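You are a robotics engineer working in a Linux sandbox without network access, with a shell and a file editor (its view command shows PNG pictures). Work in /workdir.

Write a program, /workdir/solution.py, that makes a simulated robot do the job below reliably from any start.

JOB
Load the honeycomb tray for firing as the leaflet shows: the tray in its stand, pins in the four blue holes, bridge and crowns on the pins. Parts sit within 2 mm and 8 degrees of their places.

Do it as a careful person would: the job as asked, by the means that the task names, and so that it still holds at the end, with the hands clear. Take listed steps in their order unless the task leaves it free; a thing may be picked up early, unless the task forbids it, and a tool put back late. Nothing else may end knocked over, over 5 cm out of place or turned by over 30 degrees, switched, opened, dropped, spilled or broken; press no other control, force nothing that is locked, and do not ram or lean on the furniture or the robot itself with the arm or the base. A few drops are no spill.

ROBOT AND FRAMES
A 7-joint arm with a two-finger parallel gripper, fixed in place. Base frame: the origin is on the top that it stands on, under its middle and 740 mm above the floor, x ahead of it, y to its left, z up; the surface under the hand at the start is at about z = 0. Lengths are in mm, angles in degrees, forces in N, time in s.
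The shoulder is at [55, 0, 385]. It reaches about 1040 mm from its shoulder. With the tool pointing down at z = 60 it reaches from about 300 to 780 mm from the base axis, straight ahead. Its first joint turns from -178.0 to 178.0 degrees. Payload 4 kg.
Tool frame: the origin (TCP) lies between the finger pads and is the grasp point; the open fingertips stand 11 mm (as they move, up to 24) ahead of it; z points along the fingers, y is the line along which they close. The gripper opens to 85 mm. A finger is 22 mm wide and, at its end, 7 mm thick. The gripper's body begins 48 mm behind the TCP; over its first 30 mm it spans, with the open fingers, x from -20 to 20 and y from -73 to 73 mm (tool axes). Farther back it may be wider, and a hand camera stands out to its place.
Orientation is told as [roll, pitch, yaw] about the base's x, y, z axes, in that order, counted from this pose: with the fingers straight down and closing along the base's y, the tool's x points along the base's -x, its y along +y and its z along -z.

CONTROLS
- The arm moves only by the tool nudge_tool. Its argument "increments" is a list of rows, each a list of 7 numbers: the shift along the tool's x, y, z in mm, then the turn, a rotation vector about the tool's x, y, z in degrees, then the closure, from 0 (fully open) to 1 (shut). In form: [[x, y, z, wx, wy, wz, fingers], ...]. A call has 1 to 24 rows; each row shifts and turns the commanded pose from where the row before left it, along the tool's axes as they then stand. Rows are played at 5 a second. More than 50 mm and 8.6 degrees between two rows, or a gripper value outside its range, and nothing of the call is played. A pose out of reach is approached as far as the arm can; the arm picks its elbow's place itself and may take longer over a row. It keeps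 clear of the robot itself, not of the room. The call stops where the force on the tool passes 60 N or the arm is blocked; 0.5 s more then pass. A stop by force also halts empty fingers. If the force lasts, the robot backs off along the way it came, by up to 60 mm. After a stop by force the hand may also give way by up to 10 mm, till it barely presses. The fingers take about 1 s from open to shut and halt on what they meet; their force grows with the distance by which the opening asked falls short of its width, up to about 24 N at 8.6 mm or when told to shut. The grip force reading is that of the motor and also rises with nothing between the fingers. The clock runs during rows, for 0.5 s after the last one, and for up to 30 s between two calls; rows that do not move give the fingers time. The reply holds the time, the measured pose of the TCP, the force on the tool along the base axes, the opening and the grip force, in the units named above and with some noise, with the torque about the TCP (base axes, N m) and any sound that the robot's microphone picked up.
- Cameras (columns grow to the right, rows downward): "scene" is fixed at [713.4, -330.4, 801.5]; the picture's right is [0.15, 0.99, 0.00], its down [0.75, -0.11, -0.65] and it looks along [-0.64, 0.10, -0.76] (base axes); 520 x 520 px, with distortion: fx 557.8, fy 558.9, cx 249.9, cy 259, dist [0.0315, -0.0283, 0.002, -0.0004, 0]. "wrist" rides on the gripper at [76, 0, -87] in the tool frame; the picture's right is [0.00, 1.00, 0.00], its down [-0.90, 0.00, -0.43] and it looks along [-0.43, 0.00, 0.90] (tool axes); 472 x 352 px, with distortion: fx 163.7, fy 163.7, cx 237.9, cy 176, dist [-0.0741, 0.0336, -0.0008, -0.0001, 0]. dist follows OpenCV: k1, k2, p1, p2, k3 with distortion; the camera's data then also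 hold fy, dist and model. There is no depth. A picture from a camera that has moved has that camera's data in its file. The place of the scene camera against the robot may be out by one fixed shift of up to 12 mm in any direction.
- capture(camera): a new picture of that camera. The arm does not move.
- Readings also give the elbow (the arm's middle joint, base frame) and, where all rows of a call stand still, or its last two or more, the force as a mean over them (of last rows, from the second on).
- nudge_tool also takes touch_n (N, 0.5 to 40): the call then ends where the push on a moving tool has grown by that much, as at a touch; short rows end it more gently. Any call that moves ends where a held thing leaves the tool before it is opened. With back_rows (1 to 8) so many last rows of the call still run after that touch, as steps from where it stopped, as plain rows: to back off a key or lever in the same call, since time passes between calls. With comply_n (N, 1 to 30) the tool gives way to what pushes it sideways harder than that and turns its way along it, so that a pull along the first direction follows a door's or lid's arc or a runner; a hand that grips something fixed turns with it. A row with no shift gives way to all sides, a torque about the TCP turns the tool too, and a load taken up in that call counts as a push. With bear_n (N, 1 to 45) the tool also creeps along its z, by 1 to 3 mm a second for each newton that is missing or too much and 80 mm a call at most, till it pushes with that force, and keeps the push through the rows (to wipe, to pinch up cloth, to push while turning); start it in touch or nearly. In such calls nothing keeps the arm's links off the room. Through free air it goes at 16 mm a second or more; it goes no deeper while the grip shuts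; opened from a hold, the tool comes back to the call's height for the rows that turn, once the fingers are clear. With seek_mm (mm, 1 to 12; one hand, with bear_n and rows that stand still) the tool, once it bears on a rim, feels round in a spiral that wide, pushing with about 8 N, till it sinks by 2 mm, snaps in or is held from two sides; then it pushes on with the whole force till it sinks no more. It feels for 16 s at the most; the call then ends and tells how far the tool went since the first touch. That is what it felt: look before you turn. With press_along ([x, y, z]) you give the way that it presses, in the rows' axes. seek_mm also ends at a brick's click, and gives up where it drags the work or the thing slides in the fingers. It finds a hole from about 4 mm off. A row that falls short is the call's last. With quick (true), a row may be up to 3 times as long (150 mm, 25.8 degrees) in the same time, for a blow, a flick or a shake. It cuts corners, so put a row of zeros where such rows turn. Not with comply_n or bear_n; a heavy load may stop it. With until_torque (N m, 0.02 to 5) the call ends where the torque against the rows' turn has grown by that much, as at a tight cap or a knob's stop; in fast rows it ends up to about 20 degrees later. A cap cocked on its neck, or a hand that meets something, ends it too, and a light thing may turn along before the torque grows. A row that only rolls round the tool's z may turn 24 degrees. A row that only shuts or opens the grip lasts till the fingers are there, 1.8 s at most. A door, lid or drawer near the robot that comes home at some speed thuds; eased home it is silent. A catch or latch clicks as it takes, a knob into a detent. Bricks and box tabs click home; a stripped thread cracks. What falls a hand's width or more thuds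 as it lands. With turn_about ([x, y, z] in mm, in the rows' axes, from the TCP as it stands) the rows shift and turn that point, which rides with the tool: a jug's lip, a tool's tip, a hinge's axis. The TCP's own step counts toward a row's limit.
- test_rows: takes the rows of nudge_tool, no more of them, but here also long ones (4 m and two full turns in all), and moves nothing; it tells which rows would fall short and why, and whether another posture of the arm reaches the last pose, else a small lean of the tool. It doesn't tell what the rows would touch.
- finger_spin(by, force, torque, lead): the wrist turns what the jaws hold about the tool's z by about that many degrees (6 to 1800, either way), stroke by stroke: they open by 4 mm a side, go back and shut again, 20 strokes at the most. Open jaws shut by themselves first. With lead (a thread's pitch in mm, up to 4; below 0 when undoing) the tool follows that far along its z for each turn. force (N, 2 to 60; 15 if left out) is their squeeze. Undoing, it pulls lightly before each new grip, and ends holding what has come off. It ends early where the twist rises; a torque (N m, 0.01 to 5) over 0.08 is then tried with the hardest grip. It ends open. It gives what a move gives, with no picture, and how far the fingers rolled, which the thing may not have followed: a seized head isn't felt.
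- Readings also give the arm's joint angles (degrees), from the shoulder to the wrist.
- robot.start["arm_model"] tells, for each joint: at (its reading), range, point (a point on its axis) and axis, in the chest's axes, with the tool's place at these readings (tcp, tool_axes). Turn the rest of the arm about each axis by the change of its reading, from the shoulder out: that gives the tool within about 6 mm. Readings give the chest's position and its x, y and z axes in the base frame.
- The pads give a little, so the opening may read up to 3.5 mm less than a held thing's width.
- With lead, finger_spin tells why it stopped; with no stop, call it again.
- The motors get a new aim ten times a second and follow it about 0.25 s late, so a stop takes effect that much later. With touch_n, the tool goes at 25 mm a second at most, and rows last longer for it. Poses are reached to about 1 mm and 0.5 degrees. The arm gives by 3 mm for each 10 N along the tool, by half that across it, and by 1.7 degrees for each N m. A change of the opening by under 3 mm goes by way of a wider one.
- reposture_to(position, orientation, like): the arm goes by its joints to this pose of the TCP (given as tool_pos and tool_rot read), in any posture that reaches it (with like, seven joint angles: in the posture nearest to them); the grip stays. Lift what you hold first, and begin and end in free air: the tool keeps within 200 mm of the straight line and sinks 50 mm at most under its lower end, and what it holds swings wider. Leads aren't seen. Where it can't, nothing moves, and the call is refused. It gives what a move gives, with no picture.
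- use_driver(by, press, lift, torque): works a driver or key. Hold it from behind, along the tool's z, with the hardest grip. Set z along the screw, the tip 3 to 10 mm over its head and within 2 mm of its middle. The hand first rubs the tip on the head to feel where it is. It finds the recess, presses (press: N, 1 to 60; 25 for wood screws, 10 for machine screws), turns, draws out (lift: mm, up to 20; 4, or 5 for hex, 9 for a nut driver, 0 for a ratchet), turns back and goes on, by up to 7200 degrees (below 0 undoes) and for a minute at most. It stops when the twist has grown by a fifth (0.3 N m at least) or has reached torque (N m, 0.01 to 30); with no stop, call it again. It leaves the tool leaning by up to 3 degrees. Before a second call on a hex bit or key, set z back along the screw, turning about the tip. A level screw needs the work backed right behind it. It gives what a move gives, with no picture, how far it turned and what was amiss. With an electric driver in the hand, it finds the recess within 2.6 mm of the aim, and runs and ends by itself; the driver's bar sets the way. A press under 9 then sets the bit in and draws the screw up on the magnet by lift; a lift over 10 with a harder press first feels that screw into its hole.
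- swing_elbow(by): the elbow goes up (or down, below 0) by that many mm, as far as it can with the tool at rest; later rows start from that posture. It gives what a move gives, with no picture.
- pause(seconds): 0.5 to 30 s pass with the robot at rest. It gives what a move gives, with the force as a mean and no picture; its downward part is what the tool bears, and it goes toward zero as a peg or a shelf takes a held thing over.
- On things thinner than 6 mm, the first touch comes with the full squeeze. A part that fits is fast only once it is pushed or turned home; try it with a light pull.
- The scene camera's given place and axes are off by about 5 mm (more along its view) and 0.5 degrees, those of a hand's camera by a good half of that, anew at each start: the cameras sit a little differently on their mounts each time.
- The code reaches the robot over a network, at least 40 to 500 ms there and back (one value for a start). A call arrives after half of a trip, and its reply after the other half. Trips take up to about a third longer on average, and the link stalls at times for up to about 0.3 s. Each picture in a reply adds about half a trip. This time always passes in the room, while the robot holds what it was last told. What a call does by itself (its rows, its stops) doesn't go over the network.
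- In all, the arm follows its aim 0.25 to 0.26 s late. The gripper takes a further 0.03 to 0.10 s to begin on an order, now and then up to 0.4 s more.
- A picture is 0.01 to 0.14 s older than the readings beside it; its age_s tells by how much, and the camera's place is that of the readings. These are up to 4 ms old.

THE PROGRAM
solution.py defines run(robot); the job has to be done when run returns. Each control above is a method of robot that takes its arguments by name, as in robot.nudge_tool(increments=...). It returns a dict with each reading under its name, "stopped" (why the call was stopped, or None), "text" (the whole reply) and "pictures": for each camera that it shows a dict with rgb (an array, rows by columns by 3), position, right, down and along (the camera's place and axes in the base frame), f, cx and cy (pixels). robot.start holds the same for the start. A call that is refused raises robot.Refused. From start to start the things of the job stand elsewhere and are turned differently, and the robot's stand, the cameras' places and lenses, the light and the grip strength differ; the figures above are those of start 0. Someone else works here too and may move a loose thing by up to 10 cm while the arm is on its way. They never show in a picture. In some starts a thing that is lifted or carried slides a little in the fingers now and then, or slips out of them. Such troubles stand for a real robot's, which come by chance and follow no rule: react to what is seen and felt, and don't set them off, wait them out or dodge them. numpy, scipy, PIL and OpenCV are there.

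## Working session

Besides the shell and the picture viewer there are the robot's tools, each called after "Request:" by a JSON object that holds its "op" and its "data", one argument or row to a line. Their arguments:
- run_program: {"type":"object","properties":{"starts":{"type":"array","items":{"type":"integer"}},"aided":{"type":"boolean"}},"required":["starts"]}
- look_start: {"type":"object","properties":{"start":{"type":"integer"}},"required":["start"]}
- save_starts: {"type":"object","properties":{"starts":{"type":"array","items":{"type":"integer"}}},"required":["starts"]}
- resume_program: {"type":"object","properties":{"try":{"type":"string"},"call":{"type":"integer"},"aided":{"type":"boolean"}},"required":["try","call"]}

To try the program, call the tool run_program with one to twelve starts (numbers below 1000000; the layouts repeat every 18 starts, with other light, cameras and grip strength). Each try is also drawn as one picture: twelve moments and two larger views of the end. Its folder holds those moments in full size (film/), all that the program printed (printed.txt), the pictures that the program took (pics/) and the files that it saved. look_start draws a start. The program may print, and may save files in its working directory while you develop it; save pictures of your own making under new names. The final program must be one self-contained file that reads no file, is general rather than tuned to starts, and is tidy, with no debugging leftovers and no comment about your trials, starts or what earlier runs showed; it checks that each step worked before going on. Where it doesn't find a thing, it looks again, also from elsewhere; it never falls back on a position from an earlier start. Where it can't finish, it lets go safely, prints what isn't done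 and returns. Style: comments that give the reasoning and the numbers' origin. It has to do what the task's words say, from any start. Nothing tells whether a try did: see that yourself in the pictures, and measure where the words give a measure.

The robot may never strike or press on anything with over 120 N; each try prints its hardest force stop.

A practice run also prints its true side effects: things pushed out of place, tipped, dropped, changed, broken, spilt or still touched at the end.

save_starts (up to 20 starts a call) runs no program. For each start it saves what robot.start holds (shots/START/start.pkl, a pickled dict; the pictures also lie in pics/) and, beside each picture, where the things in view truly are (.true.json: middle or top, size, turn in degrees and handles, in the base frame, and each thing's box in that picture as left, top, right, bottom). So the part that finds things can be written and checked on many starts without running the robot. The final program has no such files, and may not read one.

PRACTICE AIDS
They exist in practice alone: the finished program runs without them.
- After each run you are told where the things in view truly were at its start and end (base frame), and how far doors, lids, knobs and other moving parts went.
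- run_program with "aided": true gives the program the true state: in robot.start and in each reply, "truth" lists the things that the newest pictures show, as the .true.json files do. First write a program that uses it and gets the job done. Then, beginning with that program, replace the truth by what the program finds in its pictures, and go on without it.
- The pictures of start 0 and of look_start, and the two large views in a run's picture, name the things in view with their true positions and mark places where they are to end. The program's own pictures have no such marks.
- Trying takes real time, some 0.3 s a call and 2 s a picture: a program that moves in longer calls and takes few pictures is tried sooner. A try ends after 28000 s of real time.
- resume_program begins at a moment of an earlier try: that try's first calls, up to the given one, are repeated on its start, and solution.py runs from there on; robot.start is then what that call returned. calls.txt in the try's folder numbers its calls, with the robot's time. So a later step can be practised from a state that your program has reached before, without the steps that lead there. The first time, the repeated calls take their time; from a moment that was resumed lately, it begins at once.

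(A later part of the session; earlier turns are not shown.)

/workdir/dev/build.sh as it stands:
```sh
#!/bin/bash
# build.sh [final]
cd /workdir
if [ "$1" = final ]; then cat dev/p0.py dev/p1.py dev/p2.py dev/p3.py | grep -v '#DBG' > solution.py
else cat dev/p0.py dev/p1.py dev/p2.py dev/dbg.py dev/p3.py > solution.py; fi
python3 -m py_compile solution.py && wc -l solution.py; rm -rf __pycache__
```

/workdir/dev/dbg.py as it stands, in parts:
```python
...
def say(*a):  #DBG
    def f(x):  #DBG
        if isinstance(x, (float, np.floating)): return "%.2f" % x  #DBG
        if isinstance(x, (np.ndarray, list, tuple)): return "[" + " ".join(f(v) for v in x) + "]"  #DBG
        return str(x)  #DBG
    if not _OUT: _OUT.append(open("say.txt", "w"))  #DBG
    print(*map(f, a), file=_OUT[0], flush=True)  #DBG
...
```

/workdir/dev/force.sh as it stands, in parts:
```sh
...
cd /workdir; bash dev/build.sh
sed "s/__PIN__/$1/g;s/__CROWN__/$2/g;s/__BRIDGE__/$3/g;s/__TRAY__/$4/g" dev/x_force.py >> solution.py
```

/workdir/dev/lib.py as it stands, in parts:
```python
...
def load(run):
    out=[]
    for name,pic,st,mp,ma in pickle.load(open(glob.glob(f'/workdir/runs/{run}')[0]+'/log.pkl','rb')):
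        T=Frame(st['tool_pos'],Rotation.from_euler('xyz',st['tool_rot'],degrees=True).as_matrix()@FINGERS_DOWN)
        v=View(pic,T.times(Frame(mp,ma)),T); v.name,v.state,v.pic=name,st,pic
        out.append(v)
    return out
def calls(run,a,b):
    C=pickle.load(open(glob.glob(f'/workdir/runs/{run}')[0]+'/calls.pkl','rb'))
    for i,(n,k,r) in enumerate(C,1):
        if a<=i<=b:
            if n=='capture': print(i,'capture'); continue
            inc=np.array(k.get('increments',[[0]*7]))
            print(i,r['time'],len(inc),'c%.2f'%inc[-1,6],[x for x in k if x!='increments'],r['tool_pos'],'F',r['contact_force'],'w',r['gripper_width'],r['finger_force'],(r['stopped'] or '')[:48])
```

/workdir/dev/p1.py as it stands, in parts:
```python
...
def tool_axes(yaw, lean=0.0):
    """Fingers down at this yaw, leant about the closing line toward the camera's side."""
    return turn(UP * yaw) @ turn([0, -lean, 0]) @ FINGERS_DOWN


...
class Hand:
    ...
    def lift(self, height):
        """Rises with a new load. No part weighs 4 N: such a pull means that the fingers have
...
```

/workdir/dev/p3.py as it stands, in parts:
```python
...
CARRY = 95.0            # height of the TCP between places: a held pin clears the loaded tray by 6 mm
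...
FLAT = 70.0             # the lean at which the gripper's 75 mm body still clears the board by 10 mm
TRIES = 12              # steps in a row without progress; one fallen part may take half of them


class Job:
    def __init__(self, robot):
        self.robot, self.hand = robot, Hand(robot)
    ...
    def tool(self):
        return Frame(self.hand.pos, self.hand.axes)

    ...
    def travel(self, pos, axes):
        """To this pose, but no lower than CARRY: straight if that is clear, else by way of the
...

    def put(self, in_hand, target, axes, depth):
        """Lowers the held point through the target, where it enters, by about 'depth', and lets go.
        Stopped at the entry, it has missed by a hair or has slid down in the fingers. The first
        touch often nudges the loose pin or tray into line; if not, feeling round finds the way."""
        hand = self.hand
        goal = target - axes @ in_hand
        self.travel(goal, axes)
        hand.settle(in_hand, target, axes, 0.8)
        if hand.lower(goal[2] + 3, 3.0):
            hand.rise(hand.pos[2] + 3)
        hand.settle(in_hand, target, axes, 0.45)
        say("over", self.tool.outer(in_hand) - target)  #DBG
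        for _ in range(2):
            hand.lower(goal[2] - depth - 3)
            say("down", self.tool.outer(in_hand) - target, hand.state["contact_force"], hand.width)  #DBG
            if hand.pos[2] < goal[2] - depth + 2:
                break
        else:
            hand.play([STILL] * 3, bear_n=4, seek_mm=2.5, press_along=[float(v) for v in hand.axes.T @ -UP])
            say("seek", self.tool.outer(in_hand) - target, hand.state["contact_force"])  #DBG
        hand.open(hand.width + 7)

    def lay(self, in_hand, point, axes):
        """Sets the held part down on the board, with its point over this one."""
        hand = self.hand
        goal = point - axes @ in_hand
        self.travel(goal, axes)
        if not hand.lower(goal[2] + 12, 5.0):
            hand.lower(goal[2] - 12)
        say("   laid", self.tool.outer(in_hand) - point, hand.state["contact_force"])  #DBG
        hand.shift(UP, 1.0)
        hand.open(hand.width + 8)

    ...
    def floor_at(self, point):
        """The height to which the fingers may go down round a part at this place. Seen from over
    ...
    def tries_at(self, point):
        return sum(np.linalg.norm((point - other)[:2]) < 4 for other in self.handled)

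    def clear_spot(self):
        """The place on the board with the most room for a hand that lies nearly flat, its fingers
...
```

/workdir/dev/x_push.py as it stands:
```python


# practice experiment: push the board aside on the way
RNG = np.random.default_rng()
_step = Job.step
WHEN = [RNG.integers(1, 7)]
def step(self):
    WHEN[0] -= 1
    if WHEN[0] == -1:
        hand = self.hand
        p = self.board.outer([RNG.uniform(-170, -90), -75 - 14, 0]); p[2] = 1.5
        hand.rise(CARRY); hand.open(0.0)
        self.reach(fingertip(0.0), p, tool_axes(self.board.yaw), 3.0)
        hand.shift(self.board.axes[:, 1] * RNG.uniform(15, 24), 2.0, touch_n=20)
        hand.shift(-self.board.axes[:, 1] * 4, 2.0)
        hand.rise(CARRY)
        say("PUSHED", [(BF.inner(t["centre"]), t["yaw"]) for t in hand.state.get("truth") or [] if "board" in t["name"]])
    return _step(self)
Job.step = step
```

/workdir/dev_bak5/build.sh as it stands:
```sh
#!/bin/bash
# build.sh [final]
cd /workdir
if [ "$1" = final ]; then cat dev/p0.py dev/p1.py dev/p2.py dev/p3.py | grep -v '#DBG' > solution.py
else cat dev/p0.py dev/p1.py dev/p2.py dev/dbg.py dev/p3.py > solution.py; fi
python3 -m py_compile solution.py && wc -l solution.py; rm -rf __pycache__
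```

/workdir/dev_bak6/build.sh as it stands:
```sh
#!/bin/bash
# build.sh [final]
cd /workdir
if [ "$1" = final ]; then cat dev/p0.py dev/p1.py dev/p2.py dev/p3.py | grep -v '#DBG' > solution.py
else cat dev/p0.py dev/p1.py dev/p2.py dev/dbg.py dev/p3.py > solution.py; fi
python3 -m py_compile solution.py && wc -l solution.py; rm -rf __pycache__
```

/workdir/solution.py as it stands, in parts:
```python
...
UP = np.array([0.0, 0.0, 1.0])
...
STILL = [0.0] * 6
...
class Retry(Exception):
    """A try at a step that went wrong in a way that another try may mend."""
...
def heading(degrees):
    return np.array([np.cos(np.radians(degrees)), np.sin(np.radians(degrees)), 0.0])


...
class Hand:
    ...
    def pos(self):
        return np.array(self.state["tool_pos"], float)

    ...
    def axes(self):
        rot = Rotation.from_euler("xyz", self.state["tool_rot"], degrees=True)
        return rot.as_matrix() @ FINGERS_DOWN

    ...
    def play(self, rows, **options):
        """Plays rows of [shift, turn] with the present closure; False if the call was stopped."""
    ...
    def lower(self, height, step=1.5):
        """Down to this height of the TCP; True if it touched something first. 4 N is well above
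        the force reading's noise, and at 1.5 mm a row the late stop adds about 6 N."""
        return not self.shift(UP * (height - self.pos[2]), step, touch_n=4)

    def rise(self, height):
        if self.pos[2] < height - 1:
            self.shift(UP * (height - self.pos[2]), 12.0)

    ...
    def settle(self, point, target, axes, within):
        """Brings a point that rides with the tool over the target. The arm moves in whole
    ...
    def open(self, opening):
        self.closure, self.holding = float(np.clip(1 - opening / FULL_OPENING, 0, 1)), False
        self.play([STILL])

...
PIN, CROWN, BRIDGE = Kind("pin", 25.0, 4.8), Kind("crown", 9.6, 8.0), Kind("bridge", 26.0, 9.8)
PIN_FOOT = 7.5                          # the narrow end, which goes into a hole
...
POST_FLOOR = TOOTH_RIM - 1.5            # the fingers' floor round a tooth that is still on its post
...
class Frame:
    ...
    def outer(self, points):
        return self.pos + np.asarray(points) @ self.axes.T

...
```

```bash
cd /workdir && cp -r dev dev_bak7 && grep -n "def put" -A26 dev/p3.py && python3 - <<'E'
p='dev/p3.py'; s=open(p).read()
a=s.index('    def put(self'); b=s.index('    def lay(self')
new='''    def put(self, in_hand, target, axes, depth):
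        """Lowers the held point through the target, where it enters, by about 'depth', and lets go.
        Stopped early, it has missed by a hair or has slid down in the fingers: feeling round then
        finds the way in, or finds it already held from two sides. A part that does neither would
        fall off, so it is set down on the board, to be measured anew."""
        hand, widths = self.hand, [2.5, 4.0]
        goal = target - axes @ in_hand
        self.travel(goal, axes)
        hand.settle(in_hand, target, axes, 0.8)
        if hand.lower(goal[2] + 3, 3.0):
            hand.rise(hand.pos[2] + 3)
        hand.settle(in_hand, target, axes, 0.45)
        say("over", self.tool.outer(in_hand) - target)  #DBG
        hand.lower(goal[2] - depth - 3)
        say("down", self.tool.outer(in_hand) - target, hand.state["contact_force"], hand.width)  #DBG
        while hand.pos[2] > goal[2] - depth + 2 and "two sides" not in (hand.state["stopped"] or ""):
            if not widths:
                self.lay(in_hand, self.clear_spot().pos, axes)
                raise Retry("a part did not go into its place")
            # A touch pushes the arm about 1 mm aside, so the search is centred first.
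            hand.rise(hand.pos[2] + 2)
            hand.settle(in_hand, target, axes, 0.45)
            hand.play([STILL] * 3, bear_n=4, seek_mm=widths.pop(0), press_along=(hand.axes.T @ -UP).tolist())
            say("seek", self.tool.outer(in_hand) - target, hand.state["contact_force"], hand.width, hand.state["time"])  #DBG
        hand.open(hand.width + 7)

'''
open(p,'w').write(s[:a]+new+s[b:])
E
cat > dev/x_miss.py <<'E'


# practice experiment: aim wrong on purpose, to exercise the search for the way in
RNG = np.random.default_rng()
_put = Job.put
SEEN = set()
def put(self, in_hand, target, axes, depth):
    key = len(self.missing)
    off = np.zeros(3)
    if key not in SEEN and (key <= 3 or RNG.random() < __PINS__):
        off = RNG.uniform(__LO__, __HI__) * heading(RNG.uniform(0, 360))
    SEEN.add(key)
    say("MISS", self.missing[0][0].name, np.linalg.norm(off), off, self.hand.state["time"])
    return _put(self, in_hand, target + off, axes, depth)
Job.put = put
E
cat > dev/b4.sh <<'E'
#!/bin/bash
python3 - "$@" <<'P'
import sys,re,glob
for d in sorted(glob.glob('/workdir/runs/'+sys.argv[1]+'*')):
    out=d.split('/')[-1]
    for l in open(d+'/say.txt'):
        l=re.sub(r'(\.\d)\d',r'\1',l.strip())
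        if l.startswith('MISS'): out+='\n  '+l[5:].split(']')[0][:-4]+']'
        elif l.startswith(('down','seek')): out+=' '+l.split(']')[0]+']'
        elif 'first touch' in l: out+=' <'+re.sub(r'.*?(stopped in row \d+: )?(.{0,24}).*the tool went.*',r'\2',l[6:])+'>'
        elif l.startswith('RETRY'): out+=' X<'+l[6:].split('[')[0][:32]+'>'
        elif l.startswith('BOARD'): out+=' BOARDMOVED'
        elif l.startswith('spot'): out+=' RECOVER'
        elif l.startswith('inspect'): out+=' ='+''.join(v[0] for v in l.split(']')[0][9:].split())
    print(out)
P
E
bash dev/build.sh; sed 's/__LO__/1.0/;s/__HI__/2.4/;s/__PINS__/0.6/' dev/x_miss.py >> solution.py
```

```text
419:    def put(self, in_hand, target, axes, depth):
420-        """Lowers the held point through the target, where it enters, by about 'depth', and lets go.
421-        Stopped at the entry, it has missed by a hair or has slid down in the fingers. The first
422-        touch often nudges the loose pin or tray into line; if not, feeling round finds the way."""
423-        hand = self.hand
424-        goal = target - axes @ in_hand
425-        self.travel(goal, axes)
426-        hand.settle(in_hand, target, axes, 0.8)
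427-        if hand.lower(goal[2] + 3, 3.0):
428-            hand.rise(hand.pos[2] + 3)
429-        hand.settle(in_hand, target, axes, 0.45)
430-        say("over", self.tool.outer(in_hand) - target)  #DBG
431-        for _ in range(2):
432-            hand.lower(goal[2] - depth - 3)
433-            say("down", self.tool.outer(in_hand) - target, hand.state["contact_force"], hand.width)  #DBG
434-            if hand.pos[2] < goal[2] - depth + 2:
435-                break
436-        else:
437-            hand.play([STILL] * 3, bear_n=4, seek_mm=2.5, press_along=[float(v) for v in hand.axes.T @ -UP])
438-            say("seek", self.tool.outer(in_hand) - target, hand.state["contact_force"])  #DBG
439-        hand.open(hand.width + 7)
440-
441-    def lay(self, in_hand, point, axes):
442-        """Sets the held part down on the board, with its point over this one."""
443-        hand = self.hand
444-        goal = point - axes @ in_hand
445-        self.travel(goal, axes)
1578 solution.py
```

Request:
{"op": "run_program", "data": {
  "starts": [184,171,181,50,51,52,53,54],
  "aided": true
}}

```text
start 184: the program ran to its end; ended at 575 s after 299 calls; force stops 0; side effects: none; picture: runs/054_start184/film.png
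truly, at the start (base frame, mm): honeycomb tray middle [199.0, -198.0, 7.0], turned -11.0 degrees; firing pin middle [226.0, -452.0, 20.0], turned -45.0 degrees; firing pin middle [204.0, -430.0, 20.0], turned -45.0 degrees; firing pin middle [181.0, -407.0, 20.0], turned -45.0 degrees; firing pin middle [249.0, -475.0, 20.0], turned -45.0 degrees; unglazed crown middle [57.0, -283.0, 19.0], turned 135.0 degrees; unglazed crown middle [29.0, -254.0, 19.0], turned 135.0 degrees; porcelain bridge middle [85.0, -226.0, 19.0], turned 135.0 degrees; leaflet middle [-48.0, -476.0, 133.0], turned 147.0 degrees; steel tray stand middle [145.0, -322.0, 16.0], turned 135.0 degrees; firing board middle [145.0, -322.0, 10.0], turned 135.0 degrees
truly, at the end (base frame, mm): honeycomb tray middle [145.0, -321.0, 29.0], turned 135.0 degrees; unglazed crown middle [146.0, -300.0, 51.0], turned 141.0 degrees; unglazed crown middle [167.0, -322.0, 51.0], turned 118.0 degrees; porcelain bridge middle [135.0, -332.0, 51.0], turned 135.0 degrees; steel tray stand middle [145.0, -322.0, 16.0], turned 135.0 degrees; firing board middle [145.0, -322.0, 10.0], turned 135.0 degrees; leaflet middle [-48.0, -476.0, 133.0], turned 147.0 degrees
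A step failed: it slipped out of the fingers.
A step failed: it slipped out of the fingers.
A step failed: a part did not go into its place.
Fetching a fallen crown.

start 171: the program ran to its end; ended at 872 s after 417 calls; force stops 0; side effects: none; picture: runs/054_start171/film.png
truly, at the start (base frame, mm): honeycomb tray middle [263.0, -420.0, 13.0], turned -51.0 degrees; firing pin middle [226.0, -452.0, 20.0], turned -45.0 degrees; firing pin middle [204.0, -430.0, 20.0], turned -45.0 degrees; firing pin middle [249.0, -475.0, 20.0], turned -45.0 degrees; unglazed crown middle [57.0, -283.0, 19.0], turned 135.0 degrees; unglazed crown middle [29.0, -254.0, 19.0], turned 135.0 degrees; porcelain bridge middle [85.0, -226.0, 19.0], turned 135.0 degrees
truly, at the end (base frame, mm): honeycomb tray middle [145.0, -321.0, 29.0], turned 135.0 degrees; unglazed crown middle [145.0, -300.0, 51.0], turned 135.0 degrees; unglazed crown middle [167.0, -322.0, 51.0], turned 135.0 degrees; porcelain bridge middle [135.0, -332.0, 51.0], turned 135.0 degrees; steel tray stand middle [145.0, -321.0, 16.0], turned 135.0 degrees; firing board middle [145.0, -321.0, 10.0], turned 135.0 degrees; leaflet middle [-87.0, -471.0, 133.0], turned 145.0 degrees
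A step failed: it does not come free.
Fetching a fallen bridge.
A step failed: it does not come free.
Fetching a fallen bridge.
A step failed: it does not come free.
Fetching a fallen bridge.
A step failed: it does not come free.
Fetching a fallen bridge.
A step failed: it does not come free.
Fetching a fallen bridge.
A step failed: it does not come free.
Fetching a fallen bridge.
A step failed: it does not come free.
Fetching a fallen bridge.
A step failed: it does not come free.
Fetching a fallen bridge.
A step failed: it does not come free.
Fetching a fallen bridge.

start 181: the program ran to its end; ended at 388 s after 221 calls; force stops 0; side effects: none; picture: runs/054_start181/film.png
truly, at the start (base frame, mm): honeycomb tray middle [358.0, -341.0, 7.0], turned -13.0 degrees; firing pin middle [226.0, -452.0, 20.0], turned -45.0 degrees; firing pin middle [204.0, -430.0, 20.0], turned -45.0 degrees; firing pin middle [181.0, -407.0, 20.0], turned -45.0 degrees; firing pin middle [249.0, -475.0, 20.0], turned -45.0 degrees; unglazed crown middle [57.0, -283.0, 19.0], turned 135.0 degrees; unglazed crown middle [29.0, -254.0, 19.0], turned 135.0 degrees; porcelain bridge middle [85.0, -226.0, 19.0], turned 135.0 degrees; leaflet middle [-138.0, -420.0, 133.0], turned 141.0 degrees; steel tray stand middle [145.0, -322.0, 16.0], turned 135.0 degrees; firing board middle [145.0, -322.0, 10.0], turned 135.0 degrees
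truly, at the end (base frame, mm): honeycomb tray middle [145.0, -322.0, 29.0], turned 135.0 degrees; firing pin middle [145.0, -301.0, 40.0], turned -37.0 degrees; unglazed crown middle [146.0, -301.0, 51.0], turned 136.0 degrees; unglazed crown middle [167.0, -322.0, 51.0], turned 134.0 degrees; porcelain bridge middle [135.0, -332.0, 51.0], turned 135.0 degrees; steel tray stand middle [145.0, -322.0, 16.0], turned 135.0 degrees; firing board middle [145.0, -322.0, 10.0], turned 135.0 degrees; leaflet middle [-138.0, -420.0, 133.0], turned 141.0 degrees

start 50: the program ran to its end; ended at 610 s after 301 calls; force stops 0; side effects: none; picture: runs/054_start50/film.png
truly, at the start (base frame, mm): honeycomb tray middle [322.0, -314.0, 7.0], turned 106.0 degrees; firing pin middle [226.0, -452.0, 20.0], turned -45.0 degrees; firing pin middle [204.0, -430.0, 20.0], turned -45.0 degrees; firing pin middle [181.0, -407.0, 20.0], turned -45.0 degrees; firing pin middle [249.0, -475.0, 20.0], turned -45.0 degrees; unglazed crown middle [57.0, -283.0, 19.0], turned 135.0 degrees; unglazed crown middle [29.0, -254.0, 19.0], turned 135.0 degrees; porcelain bridge middle [85.0, -226.0, 19.0], turned 135.0 degrees; steel tray stand middle [145.0, -322.0, 16.0], turned 135.0 degrees; folded teal shirt middle [470.0, -652.0, 29.0], turned 136.0 degrees; firing board middle [145.0, -322.0, 10.0], turned 135.0 degrees; folded teal shirt middle [467.0, -659.0, 9.0], turned 134.0 degrees
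truly, at the end (base frame, mm): honeycomb tray middle [145.0, -322.0, 29.0], turned 135.0 degrees; unglazed crown middle [146.0, -301.0, 51.0], turned 134.0 degrees; unglazed crown middle [166.0, -322.0, 51.0], turned 136.0 degrees; porcelain bridge middle [134.0, -332.0, 51.0], turned 135.0 degrees; steel tray stand middle [145.0, -322.0, 16.0], turned 135.0 degrees; firing board middle [145.0, -322.0, 10.0], turned 135.0 degrees; leaflet middle [-20.0, -547.0, 133.0], turned 135.0 degrees
A step failed: the tray is not seen between the fingers.
A step failed: a part did not go into its place.
Fetching a fallen crown.

start 51: the program ran to its end; ended at 409 s after 244 calls; force stops 0; side effects: none; picture: runs/054_start51/film.png
truly, at the start (base frame, mm): honeycomb tray middle [147.0, -450.0, 11.0], turned -134.0 degrees; firing pin middle [226.0, -452.0, 20.0], turned -45.0 degrees; firing pin middle [204.0, -430.0, 20.0], turned -45.0 degrees; firing pin middle [181.0, -407.0, 20.0], turned -45.0 degrees; firing pin middle [249.0, -475.0, 20.0], turned -45.0 degrees; unglazed crown middle [57.0, -283.0, 19.0], turned 135.0 degrees; unglazed crown middle [29.0, -254.0, 19.0], turned 135.0 degrees; porcelain bridge middle [85.0, -226.0, 19.0], turned 135.0 degrees; steel tray stand middle [145.0, -322.0, 16.0], turned 135.0 degrees; firing board middle [145.0, -322.0, 10.0], turned 135.0 degrees; leaflet middle [2.0, -530.0, 133.0], turned 134.0 degrees
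truly, at the end (base frame, mm): honeycomb tray middle [145.0, -321.0, 29.0], turned 135.0 degrees; unglazed crown middle [146.0, -300.0, 51.0], turned 132.0 degrees; unglazed crown middle [167.0, -322.0, 51.0], turned 135.0 degrees; porcelain bridge middle [135.0, -332.0, 51.0], turned 136.0 degrees; steel tray stand middle [145.0, -322.0, 16.0], turned 135.0 degrees; firing board middle [145.0, -322.0, 10.0], turned 135.0 degrees; leaflet middle [2.0, -530.0, 133.0], turned 134.0 degrees

start 52: the program ran to its end; ended at 432 s after 237 calls; force stops 0; side effects: none; picture: runs/054_start52/film.png
truly, at the start (base frame, mm): honeycomb tray middle [314.0, -420.0, 13.0], turned -74.0 degrees; firing pin middle [226.0, -452.0, 20.0], turned -45.0 degrees; firing pin middle [204.0, -430.0, 20.0], turned -45.0 degrees; firing pin middle [181.0, -407.0, 20.0], turned -45.0 degrees; firing pin middle [249.0, -475.0, 20.0], turned -45.0 degrees; unglazed crown middle [57.0, -283.0, 19.0], turned 135.0 degrees; unglazed crown middle [29.0, -254.0, 19.0], turned 135.0 degrees; porcelain bridge middle [85.0, -226.0, 19.0], turned 135.0 degrees; leaflet middle [-50.0, -523.0, 133.0], turned 141.0 degrees; steel tray stand middle [145.0, -322.0, 16.0], turned 135.0 degrees; firing board middle [145.0, -322.0, 10.0], turned 135.0 degrees
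truly, at the end (base frame, mm): honeycomb tray middle [145.0, -322.0, 29.0], turned 135.0 degrees; firing pin middle [145.0, -301.0, 40.0], turned -26.0 degrees; firing pin middle [141.0, -339.0, 40.0], turned -44.0 degrees; firing pin middle [166.0, -322.0, 40.0], turned -5.0 degrees; unglazed crown middle [146.0, -300.0, 51.0], turned 134.0 degrees; unglazed crown middle [166.0, -322.0, 51.0], turned 135.0 degrees; porcelain bridge middle [134.0, -333.0, 51.0], turned 136.0 degrees; steel tray stand middle [145.0, -322.0, 16.0], turned 135.0 degrees; firing board middle [145.0, -322.0, 10.0], turned 135.0 degrees; leaflet middle [-50.0, -523.0, 133.0], turned 141.0 degrees

start 53: the program ran to its end; ended at 383 s after 230 calls; force stops 0; side effects: none; picture: runs/054_start53/film.png
truly, at the start (base frame, mm): honeycomb tray middle [327.0, -456.0, 10.0], turned -51.0 degrees; firing pin middle [226.0, -452.0, 20.0], turned -45.0 degrees; firing pin middle [204.0, -430.0, 20.0], turned -45.0 degrees; firing pin middle [181.0, -407.0, 20.0], turned -45.0 degrees; firing pin middle [249.0, -475.0, 20.0], turned -45.0 degrees; unglazed crown middle [57.0, -283.0, 19.0], turned 135.0 degrees; unglazed crown middle [29.0, -254.0, 19.0], turned 135.0 degrees; porcelain bridge middle [85.0, -226.0, 19.0], turned 135.0 degrees; steel tray stand middle [145.0, -322.0, 16.0], turned 135.0 degrees; firing board middle [145.0, -322.0, 10.0], turned 135.0 degrees
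truly, at the end (base frame, mm): honeycomb tray middle [145.0, -321.0, 29.0], turned 135.0 degrees; unglazed crown middle [146.0, -301.0, 51.0], turned 134.0 degrees; unglazed crown middle [167.0, -321.0, 51.0], turned 134.0 degrees; porcelain bridge middle [135.0, -332.0, 51.0], turned 135.0 degrees; steel tray stand middle [145.0, -322.0, 16.0], turned 135.0 degrees; firing board middle [145.0, -322.0, 10.0], turned 135.0 degrees; leaflet middle [-49.0, -489.0, 133.0], turned 127.0 degrees

start 54: the program ran to its end; ended at 537 s after 284 calls; force stops 0; side effects: none; picture: runs/054_start54/film.png
truly, at the start (base frame, mm): honeycomb tray middle [226.0, -206.0, 7.0], turned -5.0 degrees; firing pin middle [226.0, -452.0, 20.0], turned -45.0 degrees; firing pin middle [204.0, -430.0, 20.0], turned -45.0 degrees; firing pin middle [181.0, -407.0, 20.0], turned -45.0 degrees; firing pin middle [249.0, -475.0, 20.0], turned -45.0 degrees; unglazed crown middle [57.0, -283.0, 19.0], turned 135.0 degrees; unglazed crown middle [29.0, -254.0, 19.0], turned 135.0 degrees; porcelain bridge middle [85.0, -226.0, 19.0], turned 135.0 degrees; leaflet middle [-29.0, -507.0, 133.0], turned 133.0 degrees; steel tray stand middle [145.0, -322.0, 16.0], turned 135.0 degrees; firing board middle [145.0, -322.0, 10.0], turned 135.0 degrees
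truly, at the end (base frame, mm): honeycomb tray middle [145.0, -321.0, 29.0], turned 135.0 degrees; unglazed crown middle [146.0, -300.0, 51.0], turned 134.0 degrees; unglazed crown middle [167.0, -321.0, 51.0], turned 129.0 degrees; porcelain bridge middle [134.0, -332.0, 51.0], turned 136.0 degrees; steel tray stand middle [145.0, -322.0, 16.0], turned 135.0 degrees; firing board middle [145.0, -322.0, 10.0], turned 135.0 degrees; leaflet middle [-29.0, -507.0, 133.0], turned 133.0 degrees
A step failed: a part did not go into its place.
Fetching a fallen crown.
```

```bash
cd /workdir && bash dev/b4.sh 054
```

```text
054_start171 =0000
  pin 0.0 [0.0 0.0] down [0.1 0.2 -8.0] =1000
  pin 0.0 [0.0 0.0] down [0.0 -0.4 -7.8] =1100
  pin 1.9 [1.8 -0.6] down [0.0 0.2 -0.1] <it sank and bears again,> seek [-1.3 1.8 -7.9] =1110
  pin 1.6 [0.6 -1.4] down [0.2 -0.2 0.2] <it sank and bears again,> seek [-1.1 1.9 -7.9] =1111 X<it does not come free > =1111 RECOVER X<it does not come free > =1111 RECOVER X<it does not come free > =1111 RECOVER X<it does not come free > =1111 RECOVER X<it does not come free > =1111 RECOVER X<it does not come free > =1111 RECOVER X<it does not come free > =1111 RECOVER X<it does not come free > =1111 RECOVER X<it does not come free > =1111 RECOVER
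  bridge 1.3 [0.7 1.0] down [0.1 0.3 -1.1] <it sank and bears again,> seek [-1.1 -2.5 -6.2] =2211
  crown 1.6 [0.8 1.4] down [-0.4 -1.4 -1.1] < > seek [1.6 1.2 -0.8] <it sank and bears again,> seek [-1.7 -0.5 -6.4] =2221
  crown 1.3 [0.1 1.3] down [0.6 -0.7 -0.5] <it sank and bears again,> seek [0.6 -2.9 -5.9] =2222
054_start181 =0000
  pin 2.0 [1.7 -0.9] down [0.5 -0.4 -0.6] <topped in row 3: it sank> seek [-1.1 1.3 -8.6] =1000
  pin 0.0 [0.0 0.0] down [-0.0 -0.4 -8.1] =1100
  pin 0.0 [0.0 0.0] down [0.0 -0.3 -8.6] =1110
  pin 2.3 [1.7 -1.5] down [0.5 -0.8 -0.4] <it sank and bears again,> seek [-2.0 0.8 -8.4] =1111
  bridge 1.0 [-0.3 -1.0] down [0.4 -0.4 -7.4] =2211
  crown 1.8 [0.5 1.7] down [0.2 -1.1 -1.2] < > seek [-1.2 1.9 -1.8] <it sank and bears again,> seek [-1.2 -1.9 -6.9] =2221
  crown 2.3 [-1.0 2.0] down [0.8 -0.3 -0.9] <it sank and bears again,> seek [1.5 -2.9 -6.5] =2222
054_start184 =0000 X<it slipped out of the fingers > =0000
  pin 1.7 [-0.2 1.6] down [0.1 -0.2 4.2] <the held thing left the > X<it slipped out of the fingers > =1000
  pin 1.7 [1.6 0.6] down [-0.8 -0.4 -1.7] <it sank and bears again,> seek [-1.3 -1.0 -7.8] =1100
  pin 0.0 [0.0 0.0] down [-0.2 -0.0 -8.1] =1110
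  pin 0.0 [0.0 0.0] down [-0.0 -0.2 -7.9] =1111
  bridge 2.0 [1.1 -1.6] down [0.1 -0.6 -0.4] < > seek [0.0 -0.3 -0.8] <it sank and bears again,> seek [-2.5 1.3 -6.3] =2211
  crown 2.2 [-1.0 -2.0] down [-0.0 -1.6 -0.7] < > seek [1.6 1.2 -1.7] < > seek [1.3 -0.8 -1.6] X<a part did not go into its place> =2211 RECOVER
  crown 0.0 [0.0 0.0] down [0.5 -0.6 -6.7] =2221
  crown 1.2 [0.8 0.9] down [0.4 -0.0 -3.0] <it sank and bears again,> seek [-2.3 -2.7 -9.5] =2222
054_start50 X<the tray is not seen between the> =0000
  pin 0.0 [0.0 0.0] down [0.6 -0.2 -8.0] =1000
  pin 1.3 [-1.3 -0.0] down [1.0 -0.1 -7.8] =1100
  pin 1.8 [1.0 -1.4] down [0.3 -0.1 -0.0] <it sank and bears again,> seek [-0.4 0.7 -7.9] =1110
  pin 1.4 [-1.2 0.6] down [0.3 -0.7 -8.0] =1111
  bridge 2.0 [-0.5 2.0] down [0.8 0.2 -0.5] < > seek [-0.5 1.5 -1.1] <it sank and bears again,> seek [-0.6 -3.4 -6.2] =2211
  crown 1.1 [1.0 -0.4] down [-0.2 -0.2 -6.0] =2221
  crown 1.6 [-0.5 -1.5] down [0.4 -0.0 -0.5] < > seek [-2.0 -0.9 -0.4] < > seek [1.4 -1.7 -1.0] X<a part did not go into its place> =2221 RECOVER
  crown 0.0 [0.0 0.0] down [-0.3 -0.4 -7.1] =2222
054_start51 =0000
  pin 0.0 [0.0 0.0] down [0.1 0.0 -7.7] =1000
  pin 1.8 [1.7 -0.4] down [0.4 -0.3 0.4] <it sank and bears again,> seek [-1.4 0.8 -7.7] =1100
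  pin 0.0 [0.0 0.0] down [-0.1 -0.1 -7.7] =1110
  pin 2.3 [0.5 -2.2] down [-0.1 -0.6 0.4] <it sank and bears again,> seek [-0.7 2.7 -7.7] =1111
  bridge 2.3 [-2.3 0.2] down [0.7 -0.9 -0.2] < > seek [-0.8 1.0 -0.4] <it sank and bears again,> seek [3.5 -2.0 -5.8] =2211
  crown 1.4 [0.1 1.4] down [-0.2 -1.0 -0.6] < > seek [0.9 -3.3 -6.2] =2221
  crown 1.3 [0.0 -1.3] down [0.0 -0.1 -5.9] =2222
054_start52 =0000
  pin 1.2 [-0.4 1.1] down [0.8 -0.4 -7.9] =1000
  pin 1.2 [1.2 0.1] down [-0.6 -0.8 -7.8] =1100
  pin 1.4 [-1.4 -0.2] down [-0.2 -0.3 0.2] <it sank and bears again,> seek [1.0 -0.2 -8.0] =1110
  pin 0.0 [0.0 0.0] down [0.2 -0.8 -7.7] =1111
  bridge 1.4 [-1.2 -0.6] down [-0.1 -0.6 -0.4] <it sank and bears again,> seek [2.0 -0.3 -5.7] =2211
  crown 2.1 [-0.9 1.9] down [0.1 -0.4 -0.7] < > seek [0.0 0.9 -1.2] <it sank and bears again,> seek [3.4 -0.5 -6.2] =2221
  crown 2.1 [1.4 -1.5] down [0.6 -0.4 -0.7] < > seek [-1.5 -2.1 -1.1] <it sank and bears again,> seek [-3.2 0.0 -6.2] =2222
054_start53 =0000
  pin 0.0 [0.0 0.0] down [-0.1 -0.3 -7.6] =1000
  pin 1.2 [1.1 -0.4] down [0.1 -0.5 -0.0] <it sank and bears again,> seek [-1.1 1.2 -7.8] =1100
  pin 0.0 [0.0 0.0] down [-0.6 0.5 -7.6] =1110
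  pin 1.2 [-1.0 -0.5] down [0.7 -0.2 -7.3] =1111
  bridge 1.8 [1.7 -0.6] down [-0.1 -0.8 -0.2] <it sank and bears again,> seek [-0.9 1.1 -5.6] =2211
  crown 1.2 [1.1 0.1] down [0.4 -0.5 -5.6] =2221
  crown 1.3 [-1.1 0.6] down [0.1 0.0 -0.4] <it sank and bears again,> seek [2.3 1.3 -5.8] =2222
054_start54 =0000
  pin 1.7 [1.2 -1.2] down [-0.1 0.0 -0.1] <topped in row 3: it sank> seek [-1.6 1.3 -8.2] =1000
  pin 1.7 [-1.0 1.4] down [0.6 -0.9 -8.1] =1100
  pin 1.4 [-0.6 -1.3] down [0.0 -0.0 -0.1] <it sank and bears again,> seek [1.4 0.6 -7.9] =1110
  pin 0.0 [0.0 0.0] down [-0.3 -0.0 -8.2] =1111
  bridge 2.0 [0.6 1.9] down [-0.1 -1.0 -0.6] < > seek [2.2 -1.5 -1.1] <it sank and bears again,> seek [-2.6 0.0 -6.4] =2211
  crown 1.3 [1.2 0.4] down [-0.1 0.2 -0.7] <it sank and bears again,> seek [-0.4 0.6 -6.3] =2221
  crown 2.3 [-0.8 2.1] down [0.3 -0.3 -0.5] < > seek [2.0 -2.7 -1.7] < > seek [1.2 2.0 -1.0] X<a part did not go into its place> =2221 RECOVER
  crown 0.0 [0.0 0.0] down [0.4 -1.0 -1.3] <it sank and bears again,> seek [-2.4 -0.8 -6.7] =2222
```

```bash
cd /workdir && awk '/^bridge/{p=1} p' runs/054_start171/say.txt | grep -v "^inspect\|^spot" | cut -c1-170 | head -60; python3 - <<'E'
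import pickle,numpy as np
C=pickle.load(open('runs/054_start171/calls.pkl','rb'))
k=[i for i,c in enumerate(C) if c[0]=='nudge_tool' and 9<c[2]['gripper_width']<11][0]
for i in range(k-3,k+22):
    n,a,r=C[i]
    if n!='nudge_tool': print(i,n); continue
    print(i,len(a['increments']),np.round(np.sum(a['increments'],0)[:3],1),round(a['increments'][0][6],2),r['time'],r['tool_pos'],r['tool_rot'],r['contact_force'],r['gripper_width'],r['finger_force'],(r['stopped'] or '')[:50],[(t['centre'],t['yaw'],t['tilt']) for t in r.get('truth') or [] if 'bridge' in t['name']])
E
```

```text
bridge [110.73 -25.44 18.50] [-0.36 0.24 0.00] 0.49
gripped 9.90 28.30 [-1.28 0.03 20.57] [-1.00 -1.90 -0.60] [[136.00 2]]
RETRY it does not come free [87.90 -228.10 34.30] [106.77 -26.02 34.30]
bridge [110.49 -26.01 18.50] [0.21 0.47 0.00] 2.03
bring [110.49 -26.01 12.50] 90 8 16 -0.17 swing 0.00
gripped 25.90 42.70 [8.26 0.21 22.00] [0.60 -1.50 0.90] [[136.00 1]]
RETRY it does not come free [86.30 -224.20 35.90] [110.66 -27.65 35.90]
bridge [110.80 -25.01 18.50] [-0.71 -0.01 0.00] 1.04
bring [110.80 -25.01 12.50] 90 8 16 -0.48 swing 0.00
gripped 26.10 42.70 [7.71 0.11 21.60] [1.60 -0.70 0.30] [[136.00 0]]
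RETRY it does not come free [85.30 -225.10 35.40] [110.73 -26.30 35.40]
bridge [110.94 -25.18 18.50] [-0.69 0.20 0.00] 1.29
bring [110.94 -25.18 12.50] 90 8 16 -0.62 swing 0.00
gripped 26.10 42.70 [7.56 0.39 21.97] [1.30 -1.00 -0.20] [[135.00 0]]
RETRY it does not come free [85.40 -224.90 35.70] [110.80 -26.52 35.70]
bridge [111.00 -25.16 18.50] [-0.75 0.24 0.00] 0.73
bring [111.00 -25.16 12.50] 90 8 16 -0.68 swing 0.00
gripped 26.00 42.20 [7.03 0.28 21.91] [1.10 0.00 2.80] [[135.00 0]]
RETRY it does not come free [85.00 -225.10 35.60] [110.95 -26.09 35.60]
bridge [110.77 -25.16 18.50] [-0.59 0.07 0.00] 0.62
bring [110.77 -25.16 12.50] 90 8 16 -0.45 swing 0.00
gripped 26.10 43.10 [7.51 0.05 22.29] [-0.60 1.10 1.90] [[135.00 0]]
RETRY it does not come free [85.30 -225.00 35.90] [110.80 -26.38 35.90]
bridge [110.94 -25.25 18.50] [-0.64 0.25 0.00] 0.20
bring [110.94 -25.25 12.50] 90 8 16 -0.62 swing 0.00
gripped 25.90 43.00 [8.23 0.39 22.19] [-1.00 -0.30 2.60] [[135.00 0]]
RETRY it does not come free [85.80 -224.60 36.10] [110.73 -27.01 36.10]
bridge [110.85 -25.30 18.50] [-0.55 0.22 0.00] 0.23
bring [110.85 -25.30 12.50] 90 8 16 -0.53 swing 0.00
gripped 26.10 42.20 [8.08 0.16 22.02] [0.10 0.00 0.40] [[135.00 0]]
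RETRY it does not come free [85.70 -224.60 35.90] [110.80 -26.94 35.90]
bridge [111.13 -25.60 18.50] [-0.53 0.63 0.00] 0.29
bring [111.13 -25.60 12.50] 90 8 16 -0.82 swing 0.00
gripped 26.20 42.00 [7.50 0.78 21.37] [1.60 -1.50 1.50] [[135.00 0]]
RETRY it does not come free [86.10 -224.70 35.00] [110.45 -27.15 35.00]
bridge [110.85 -25.40 18.50] [-0.47 0.30 0.00] 0.34
bring [110.85 -25.40 12.50] 90 8 16 -0.54 swing 0.00
gripped 26.00 42.90 [8.06 -0.01 23.70] [-0.90 1.00 1.10] [[134.00 1]]
   laid [-0.55 0.33 0.99] [0.10 0.70 -0.10]
   stance hollow 0.03 grooves 3.24
on spot [-0.46 -1.49 4.50] -45.26 None [[134.00 0]]
   floor at [-136.81 -35.98 5.76] [0.60 -0.30 0.90]
gripped 10.00 28.20 [-0.61 -0.68 25.10] [0.70 -0.80 -0.60] [[136.00 3]]
MISS bridge 1.30 [0.75 1.06 0.00] 733.90
over [-0.10 0.25 2.40]
down [0.10 0.35 -1.10] [0.00 -1.50 1.30] 10.00
  ! 358 stopped in row 3: it sank and bears again, or is held from two sides the tool went since the first touch: [-1.1, -2.2, -4.9]
seek [-1.10 -2.55 -6.20] [0.70 0.70 0.10] 10.00 748.90
crown [90.32 35.02 18.50] [-0.17 -0.02 0.00] 4.23
gripped 9.00 29.20 [-0.29 -0.15 20.90] [0.40 0.60 0.00] [[135.00 0]]
MISS crown 1.67 [0.85 1.44 0.00] 774.20
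over [-0.35 -0.16 2.80]
down [-0.45 -1.46 -1.10] [0.10 0.10 1.50] 9.00
  ! 381  the tool went since the first touch: [1.7, 0.9, 0.0]
seek [1.60 1.25 -0.80] [0.30 0.20 2.90] 9.00 802.70
  ! 385 stopped in row 3: it sank and bears again, or is held from two sides the tool went since the first touch: [-1.7, -0.4, -5.5]
seek [-1.70 -0.55 -6.40] [0.00 0.30 0.90] 9.00 811.50
crown [130.48 34.79 18.50] [-0.05 -0.11 0.00] 12.92
gripped 9.00 29.30 [0.89 0.27 19.88] [0.50 0.10 0.50] [[135.00 0]]
MISS crown 1.37 [0.19 1.35 0.00] 837.70
158 14 [ 53.6 -44.3   0.1] 0.79 300.2 [87.1, -226.9, 94.2] [0.3, -8.0, 134.9] [0.2, 0.8, 1.0] 17.8 0.2  [([85.0, -226.0, 19.0], 135.0, 0)]
159 7 [ 4.6 -0.2 32.7] 0.79 302.5 [87.4, -227.4, 61.6] [0.3, -8.1, 134.9] [-0.2, 0.4, -0.3] 17.0 0.0  [([85.0, -226.0, 19.0], 135.0, 0)]
160 14 [ 3.8 -0.1 26.7] 0.79 306.1 [88.1, -228.0, 34.3] [0.3, -8.0, 135.0] [0.4, 0.6, -0.1] 17.0 0.1  [([85.0, -226.0, 19.0], 135.0, 0)]
161 1 [0. 0. 0.] 0.96 307.6 [87.7, -228.5, 34.2] [0.4, -7.9, 134.8] [-1.0, -1.9, -0.6] 9.9 28.3  [([85.0, -226.0, 19.0], 136.0, 2)]
162 4 [ -1.6   0.1 -11.9] 0.96 308.8 [87.7, -227.7, 37.3] [0.3, -8.0, 134.9] [-0.5, -1.1, 1.4] 9.9 28.7 stopped in row 3: the force on the tool changed by [([85.0, -225.0, 22.0], 136.0, 2)]
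163 3 [ 0.4 -0.   3. ] 0.96 310.2 [87.9, -228.1, 34.3] [0.3, -8.0, 134.9] [0.6, 0.2, 1.4] 9.9 28.3  [([85.0, -226.0, 19.0], 136.0, 2)]
164 12 [ 4.7 -0.2 33.7] 0.96 311.4 [87.9, -228.1, 34.3] [0.3, -8.0, 134.9] [1.4, -1.2, 0.9] 9.9 28.6 stopped in row 2: the force on the tool changed by [([85.0, -226.0, 19.0], 136.0, 2)]
165 1 [0. 0. 0.] 0.79 312.6 [87.8, -228.1, 34.2] [0.3, -8.0, 134.9] [-0.2, 0.4, -0.6] 18.1 0.1  [([85.0, -226.0, 19.0], 136.0, 2)]
166 6 [ -8.5   0.3 -60.4] 0.79 314.6 [87.5, -228.7, 95.6] [0.4, -8.0, 134.9] [0.1, 0.2, -0.7] 18.1 0.1  [([85.0, -226.0, 19.0], 136.0, 2)]
167 1 [0. 0. 0.] 0.76 316.3 [87.6, -228.9, 95.3] [0.3, -8.0, 134.9] [0.1, -0.1, -0.1] 19.9 0.1  [([85.0, -226.0, 19.0], 136.0, 2)]
168 4 [ 28.4  45.8 -14.2] 0.76 318.2 [81.0, -284.2, 108.1] [0.0, -0.1, 149.6] [-0.2, 0.0, -0.2] 19.9 0.0  [([85.0, -226.0, 19.0], 136.0, 2)]
169 capture
170 13 [  5.6 -95.5   1.4] 0.76 322.8 [182.7, -254.1, 105.7] [0.1, 0.0, 59.8] [-0.2, -0.7, -0.3] 19.9 0.1  [([85.0, -226.0, 19.0], 136.0, 2)]
171 capture
172 23 [-67.1  81.6   9.2] 0.76 329.0 [32.6, -277.7, 95.8] [0.1, -0.1, -135.3] [-1.0, 0.1, 1.1] 19.9 0.1  [([85.0, -226.0, 19.0], 136.0, 2)]
173 capture
174 1 [0. 0. 0.] 0.6 334.0 [32.6, -277.6, 95.7] [0.1, -0.1, -135.4] [0.3, 1.5, -0.3] 34.0 0.0  [([85.0, -226.0, 19.0], 136.0, 2)]
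175 24 [  4.4 -47.7  10.6] 0.6 339.6 [84.9, -225.4, 95.6] [-0.1, -16.0, 46.8] [1.3, -0.1, -0.4] 34.0 0.0  [([85.0, -226.0, 19.0], 136.0, 2)]
176 1 [0. 0. 0.] 0.6 340.7 [84.8, -224.9, 95.6] [-0.1, -15.9, 46.7] [0.1, 0.3, -0.4] 34.0 0.0  [([85.0, -226.0, 19.0], 136.0, 2)]
177 7 [ 9.3  0.1 32.7] 0.6 342.9 [85.4, -225.2, 61.6] [-0.1, -15.9, 46.7] [0.6, -0.2, -0.4] 34.0 0.1  [([85.0, -226.0, 19.0], 136.0, 2)]
178 2 [-1.4 -0.   0.4] 0.6 344.2 [86.8, -223.9, 61.5] [0.0, -15.2, 46.7] [0.4, 0.2, -0.3] 34.0 0.1  [([85.0, -226.0, 19.0], 136.0, 2)]
179 14 [ 6.8  0.  25.1] 0.6 347.8 [86.7, -223.7, 35.7] [0.0, -15.3, 46.7] [-0.2, -0.4, -0.2] 34.0 0.1  [([85.0, -226.0, 19.0], 136.0, 2)]
180 1 [0. 0. 0.] 1.0 349.2 [86.9, -224.0, 35.9] [-0.1, -15.2, 46.7] [0.6, -1.5, 0.9] 25.9 42.7  [([85.0, -226.0, 19.0], 136.0, 1)]
181 4 [ -3.1  -0.  -11.6] 1.0 350.4 [86.3, -224.2, 35.9] [0.0, -15.2, 46.8] [-1.3, -1.6, -0.4] 25.9 42.6 stopped in row 2: the force on the tool changed by [([85.0, -226.0, 19.0], 136.0, 1)]
182 1 [0. 0. 0.] 1.0 351.4 [86.3, -224.2, 35.9] [0.0, -15.2, 46.7] [-0.5, -1.1, 0.5] 25.9 43.3  [([85.0, -226.0, 19.0], 136.0, 1)]
```

```bash
cd /workdir && python3 - <<'E'
import glob,re,numpy as np,collections
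Z=collections.defaultdict(list)
for d in sorted(glob.glob('/workdir/runs/0*')):
    n=int(d.split('/')[-1][:3])
    if n<22 or n>53: continue
    try: L=open(d+'/say.txt').read().split('\n')
    except: continue
    kind=None
    for i,l in enumerate(L):
        w=l.split(' ')[0]
        if w in('pin','crown','bridge'): kind=w
        if w=='spot': kind=None
        if w=='over' and kind and L[i+1].startswith('down'):
            Z[kind].append([float(v) for v in re.findall(r'-?[\d.]+',l)[:3]+re.findall(r'-?[\d.]+',L[i+1])[:3]])
for k,v in Z.items():
    v=np.array(v); ok=v[:,5]<-4
    print(k,len(v),'z hist',dict(zip(*map(lambda a:a.tolist(),np.unique(np.round(v[:,5]),return_counts=True)))),'over',v[:,:2].mean(0).round(2),v[:,:2].std(0).round(2),'down',v[ok,3:5].mean(0).round(2),v[ok,3:5].std(0).round(2))
E
grep -n "def lower" -A22 dev/p1.py; grep -n "hand.lift\|self.put(" dev/p3.py; grep -n "def fetch" -A26 dev/p3.py
```

```text
pin 207 z hist {-9.0: 1, -8.0: 158, -7.0: 40, -6.0: 1, -1.0: 1, 0.0: 2, 3.0: 1, 4.0: 2, 8.0: 1} over [ 0.02 -0.03] [0.23 0.23] down [ 0.06 -0.14] [0.33 0.33]
bridge 40 z hist {-8.0: 1, -7.0: 2, -6.0: 29, -5.0: 4, -1.0: 1, -0.0: 3} over [ 0.03 -0.11] [0.28 0.26] down [ 0.2  -0.57] [0.31 0.32]
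crown 77 z hist {-7.0: 4, -6.0: 64, -5.0: 5, -2.0: 2, 0.0: 2} over [0.03 0.02] [0.26 0.24] down [ 0.24 -0.41] [0.34 0.33]
184:    def lower(self, height, step=1.5):
185-        """Down to this height of the TCP; True if it touched something first. 4 N is well above
186-        the force reading's noise, and at 1.5 mm a row the late stop adds about 6 N."""
187-        return not self.shift(UP * (height - self.pos[2]), step, touch_n=4)
188-
189-    def rise(self, height):
190-        if self.pos[2] < height - 1:
191-            self.shift(UP * (height - self.pos[2]), 12.0)
192-
193-    def lift(self, height):
194-        """Rises with a new load. No part weighs 4 N: such a pull means that the fingers have
195-        caught something fixed as well."""
196-        start = self.pos[2]
197-        if not self.shift(UP * 12, 4.0, touch_n=4):
198-            self.lower(start)
199-            raise Retry("it does not come free")
200-        self.rise(height)
201-
202-    def settle(self, point, target, axes, within):
203-        """Brings a point that rides with the tool over the target. The arm moves in whole
204-        millimetres and half degrees; half degrees, on the lever from the TCP to the point,
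205-        make up the fractions."""
206-        for _ in range(4):
344:            hand.lift(goal.pos[2])
416:        hand.lift(CARRY)
728:            return self.put(foot, target, axes, PIN_FOOT)
736:        self.put(foot, target, axes, 4.5)
758:        self.put(in_hand, target, tool_axes(self.easy(row) - skew, lean), TOOTH_SINKS)
694:    def fetch(self, kind):
695-        """The next part of this kind, seen anew from straight above: in its holder, or on the board.
696-        Parts are taken in the holders' order, so one that is neither there nor loaded has fallen.
697-        A tooth that has been handled may have turned on its post, and counts as fallen too."""
698-        holders = self.holders[kind]
699-        number = sum(k is kind for k, _ in LOADS) - sum(k is kind for k, _ in self.missing)
700-        teeth = []
701-        if number < len(holders):
702-            holder = holders[number]
703-            view, plane = self.look(holder.pos, CLOSE, self.board.yaw), Frame.level(holder.pos)
704-            if kind is PIN:
705-                seen = [Frame.level(top) for top in find_pin_tops(view, plane, 12.0)]
706-            else:
707-                seen = teeth = find_on_board(view, plane, 26.0, kind)
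708-            for part in seen:
709-                say(kind.name, BF.inner(part.pos), part.pos - holder.pos, wrap(part.yaw - holder.yaw, 180))  #DBG
710-                if np.linalg.norm(part.pos - holder.pos) < 2.5 and (kind is PIN or not self.tries_at(part.pos)):
711-                    self.handled.append(part.pos)
712-                    return part if kind is BRIDGE else Frame.level(part.pos, self.board.yaw)
713-        fallen = teeth[0] if teeth else self.find_fallen(kind)
714-        if fallen:
715-            print(f"Fetching a fallen {kind.name}.")
716-            return self.recover(kind, fallen)
717-        del holders[number:number + 1]
718-        self.find_holders()
719-        raise Retry(f"a {kind.name} was not found")
720-
```

```bash
cd /workdir && python3 - <<'E'
p='dev/p3.py'; s=open(p).read()
a=s.index('    def put(self'); b=s.index('    def lay(self')
new='''    def offer(self, in_hand, target, axes, depth):
        """Lowers the held point from just above through the target, where it enters; True if it has
        gone in by about 'depth'. Slowly, for a miss with 10 N would tip a tooth in the fingers."""
        hand, entry = self.hand, (target - axes @ in_hand)[2]
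        hand.rise(max(entry + 3, hand.pos[2] + 2 * bool(hand.state["stopped"])))
        hand.settle(in_hand, target, axes, 0.45)
        say("over", self.tool.outer(in_hand) - target)  #DBG
        hand.lower(entry - depth - 3, 0.8, 2.5)
        say("down", self.tool.outer(in_hand) - target, hand.state["contact_force"], hand.width)  #DBG
        return hand.pos[2] < entry - depth + 2

    def feel_round(self, in_hand, target, axes):
        """Lets the arm search for the hole; True if it has found it. A pin that has slid down in the
        fingers may be in it already. A touch pushes the arm 1 mm aside, so it is centred first."""
        hand = self.hand
        hand.rise(hand.pos[2] + 2)
        hand.settle(in_hand, target, axes, 0.45)
        hand.play([STILL] * 3, bear_n=4, seek_mm=2.5, press_along=(hand.axes.T @ -UP).tolist())
        say("seek", self.tool.outer(in_hand) - target, hand.state["contact_force"], hand.width)  #DBG
        return "two sides" in (hand.state["stopped"] or "") or self.tool.outer(in_hand)[2] < target[2] - 3

    def put(self, kind, in_hand, target, axes, depth):
        """Sets the held part into its place and lets go. Feeling round would drag a pin along under a
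        tooth, and twist a crown, so a tooth that misses is offered again close by. A part that does
        not go in would fall off: it is set down on the board instead, to be measured anew."""
        hand, goal = self.hand, target - axes @ in_hand
        self.travel(goal, axes)
        hand.settle(in_hand, target, axes, 0.8)
        hand.lower(goal[2] + 3, 3.0)
        if kind is PIN:
            placed = self.offer(in_hand, target, axes, depth) or self.feel_round(in_hand, target, axes)
        else:
            placed = any(self.offer(in_hand, target + aside, axes, depth) for aside in TOOTH_SEARCH)
        if not placed:
            self.lay(in_hand, self.clear_spot().pos, axes)
            raise Retry(f"a {kind.name} did not go into its place")
        hand.open(hand.width + 7)

'''
s=s[:a]+new+s[b:]
def rep(a,b):
    global s
    assert s.count(a)==1,a
    s=s.replace(a,b)
rep("return self.put(foot, target, axes, PIN_FOOT)","return self.put(PIN, foot, target, axes, PIN_FOOT)")
rep("self.put(foot, target, axes, 4.5)","self.put(PIN, foot, target, axes, 4.5)")
rep("self.put(in_hand, target, tool_axes(","self.put(kind, in_hand, target, tool_axes(")
rep("        hand.lift(CARRY)\n","""        # A tooth that the fingers have canted by a degree or two binds on its post.
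        hand.lift(CARRY, 12 if self.floor_at(point) == POST_FLOOR else 4)
""")
rep("""A tooth that has been handled may have turned on its post, and counts as fallen too.""","""A crown that has been handled may have turned on its post, and counts as fallen too.""")
rep("(kind is PIN or not self.tries_at(part.pos))","not (kind is CROWN and self.tries_at(part.pos))")
rep("""may take half of them
""","""may take half of them
# A tooth finds its pin from about 1.1 mm off. These offsets, two rings round the aim, cover 3 mm.
TOOTH_SEARCH = [radius * heading(angle) for radius, angles in (
    (0.0, [0]), (1.3, [0, 180, 120, 300, 240, 60]), (2.4, range(15, 360, 45))) for angle in angles]
""")
open(p,'w').write(s)
p='dev/p1.py'; s=open(p).read()
rep("def lower(self, height, step=1.5):","def lower(self, height, step=1.5, touch=4):")
rep("step, touch_n=4)","step, touch_n=touch)")
rep('''    def lift(self, height):
        """Rises with a new load. No part weighs 4 N: such a pull means that the fingers have
        caught something fixed as well."""''','''    def lift(self, height, pull=4):
        """Rises with a new load. No part weighs 4 N: too hard a pull means that the fingers have
        caught something fixed as well."""''')
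rep("4.0, touch_n=4):","4.0, touch_n=pull):")
open(p,'w').write(s)
for p in ('dev/x_miss.py','dev/x_force.py','dev/x_lift.py','dev/x_table.py','dev/x_lie.py','dev/x_push.py'):
    s=open(p).read()
    s=s.replace("def put(self, in_hand,","def put(self, kind, in_hand,").replace("_put(self, in_hand,","_put(self, kind, in_hand,")
    open(p,'w').write(s)
E
sed -i "s/elif l.startswith(('down','seek')): out+=' '+l.split(']')\[0\]+']'/elif l.startswith('down'): out+=' '+l.split(']')[0].split()[-1]\n        elif l.startswith('seek'): out+=' '+l.split(']')[0]+']'/" dev/b4.sh
bash dev/build.sh; sed 's/__LO__/1.0/;s/__HI__/2.4/;s/__PINS__/0.4/' dev/x_miss.py >> solution.py
```

```text
1594 solution.py
```

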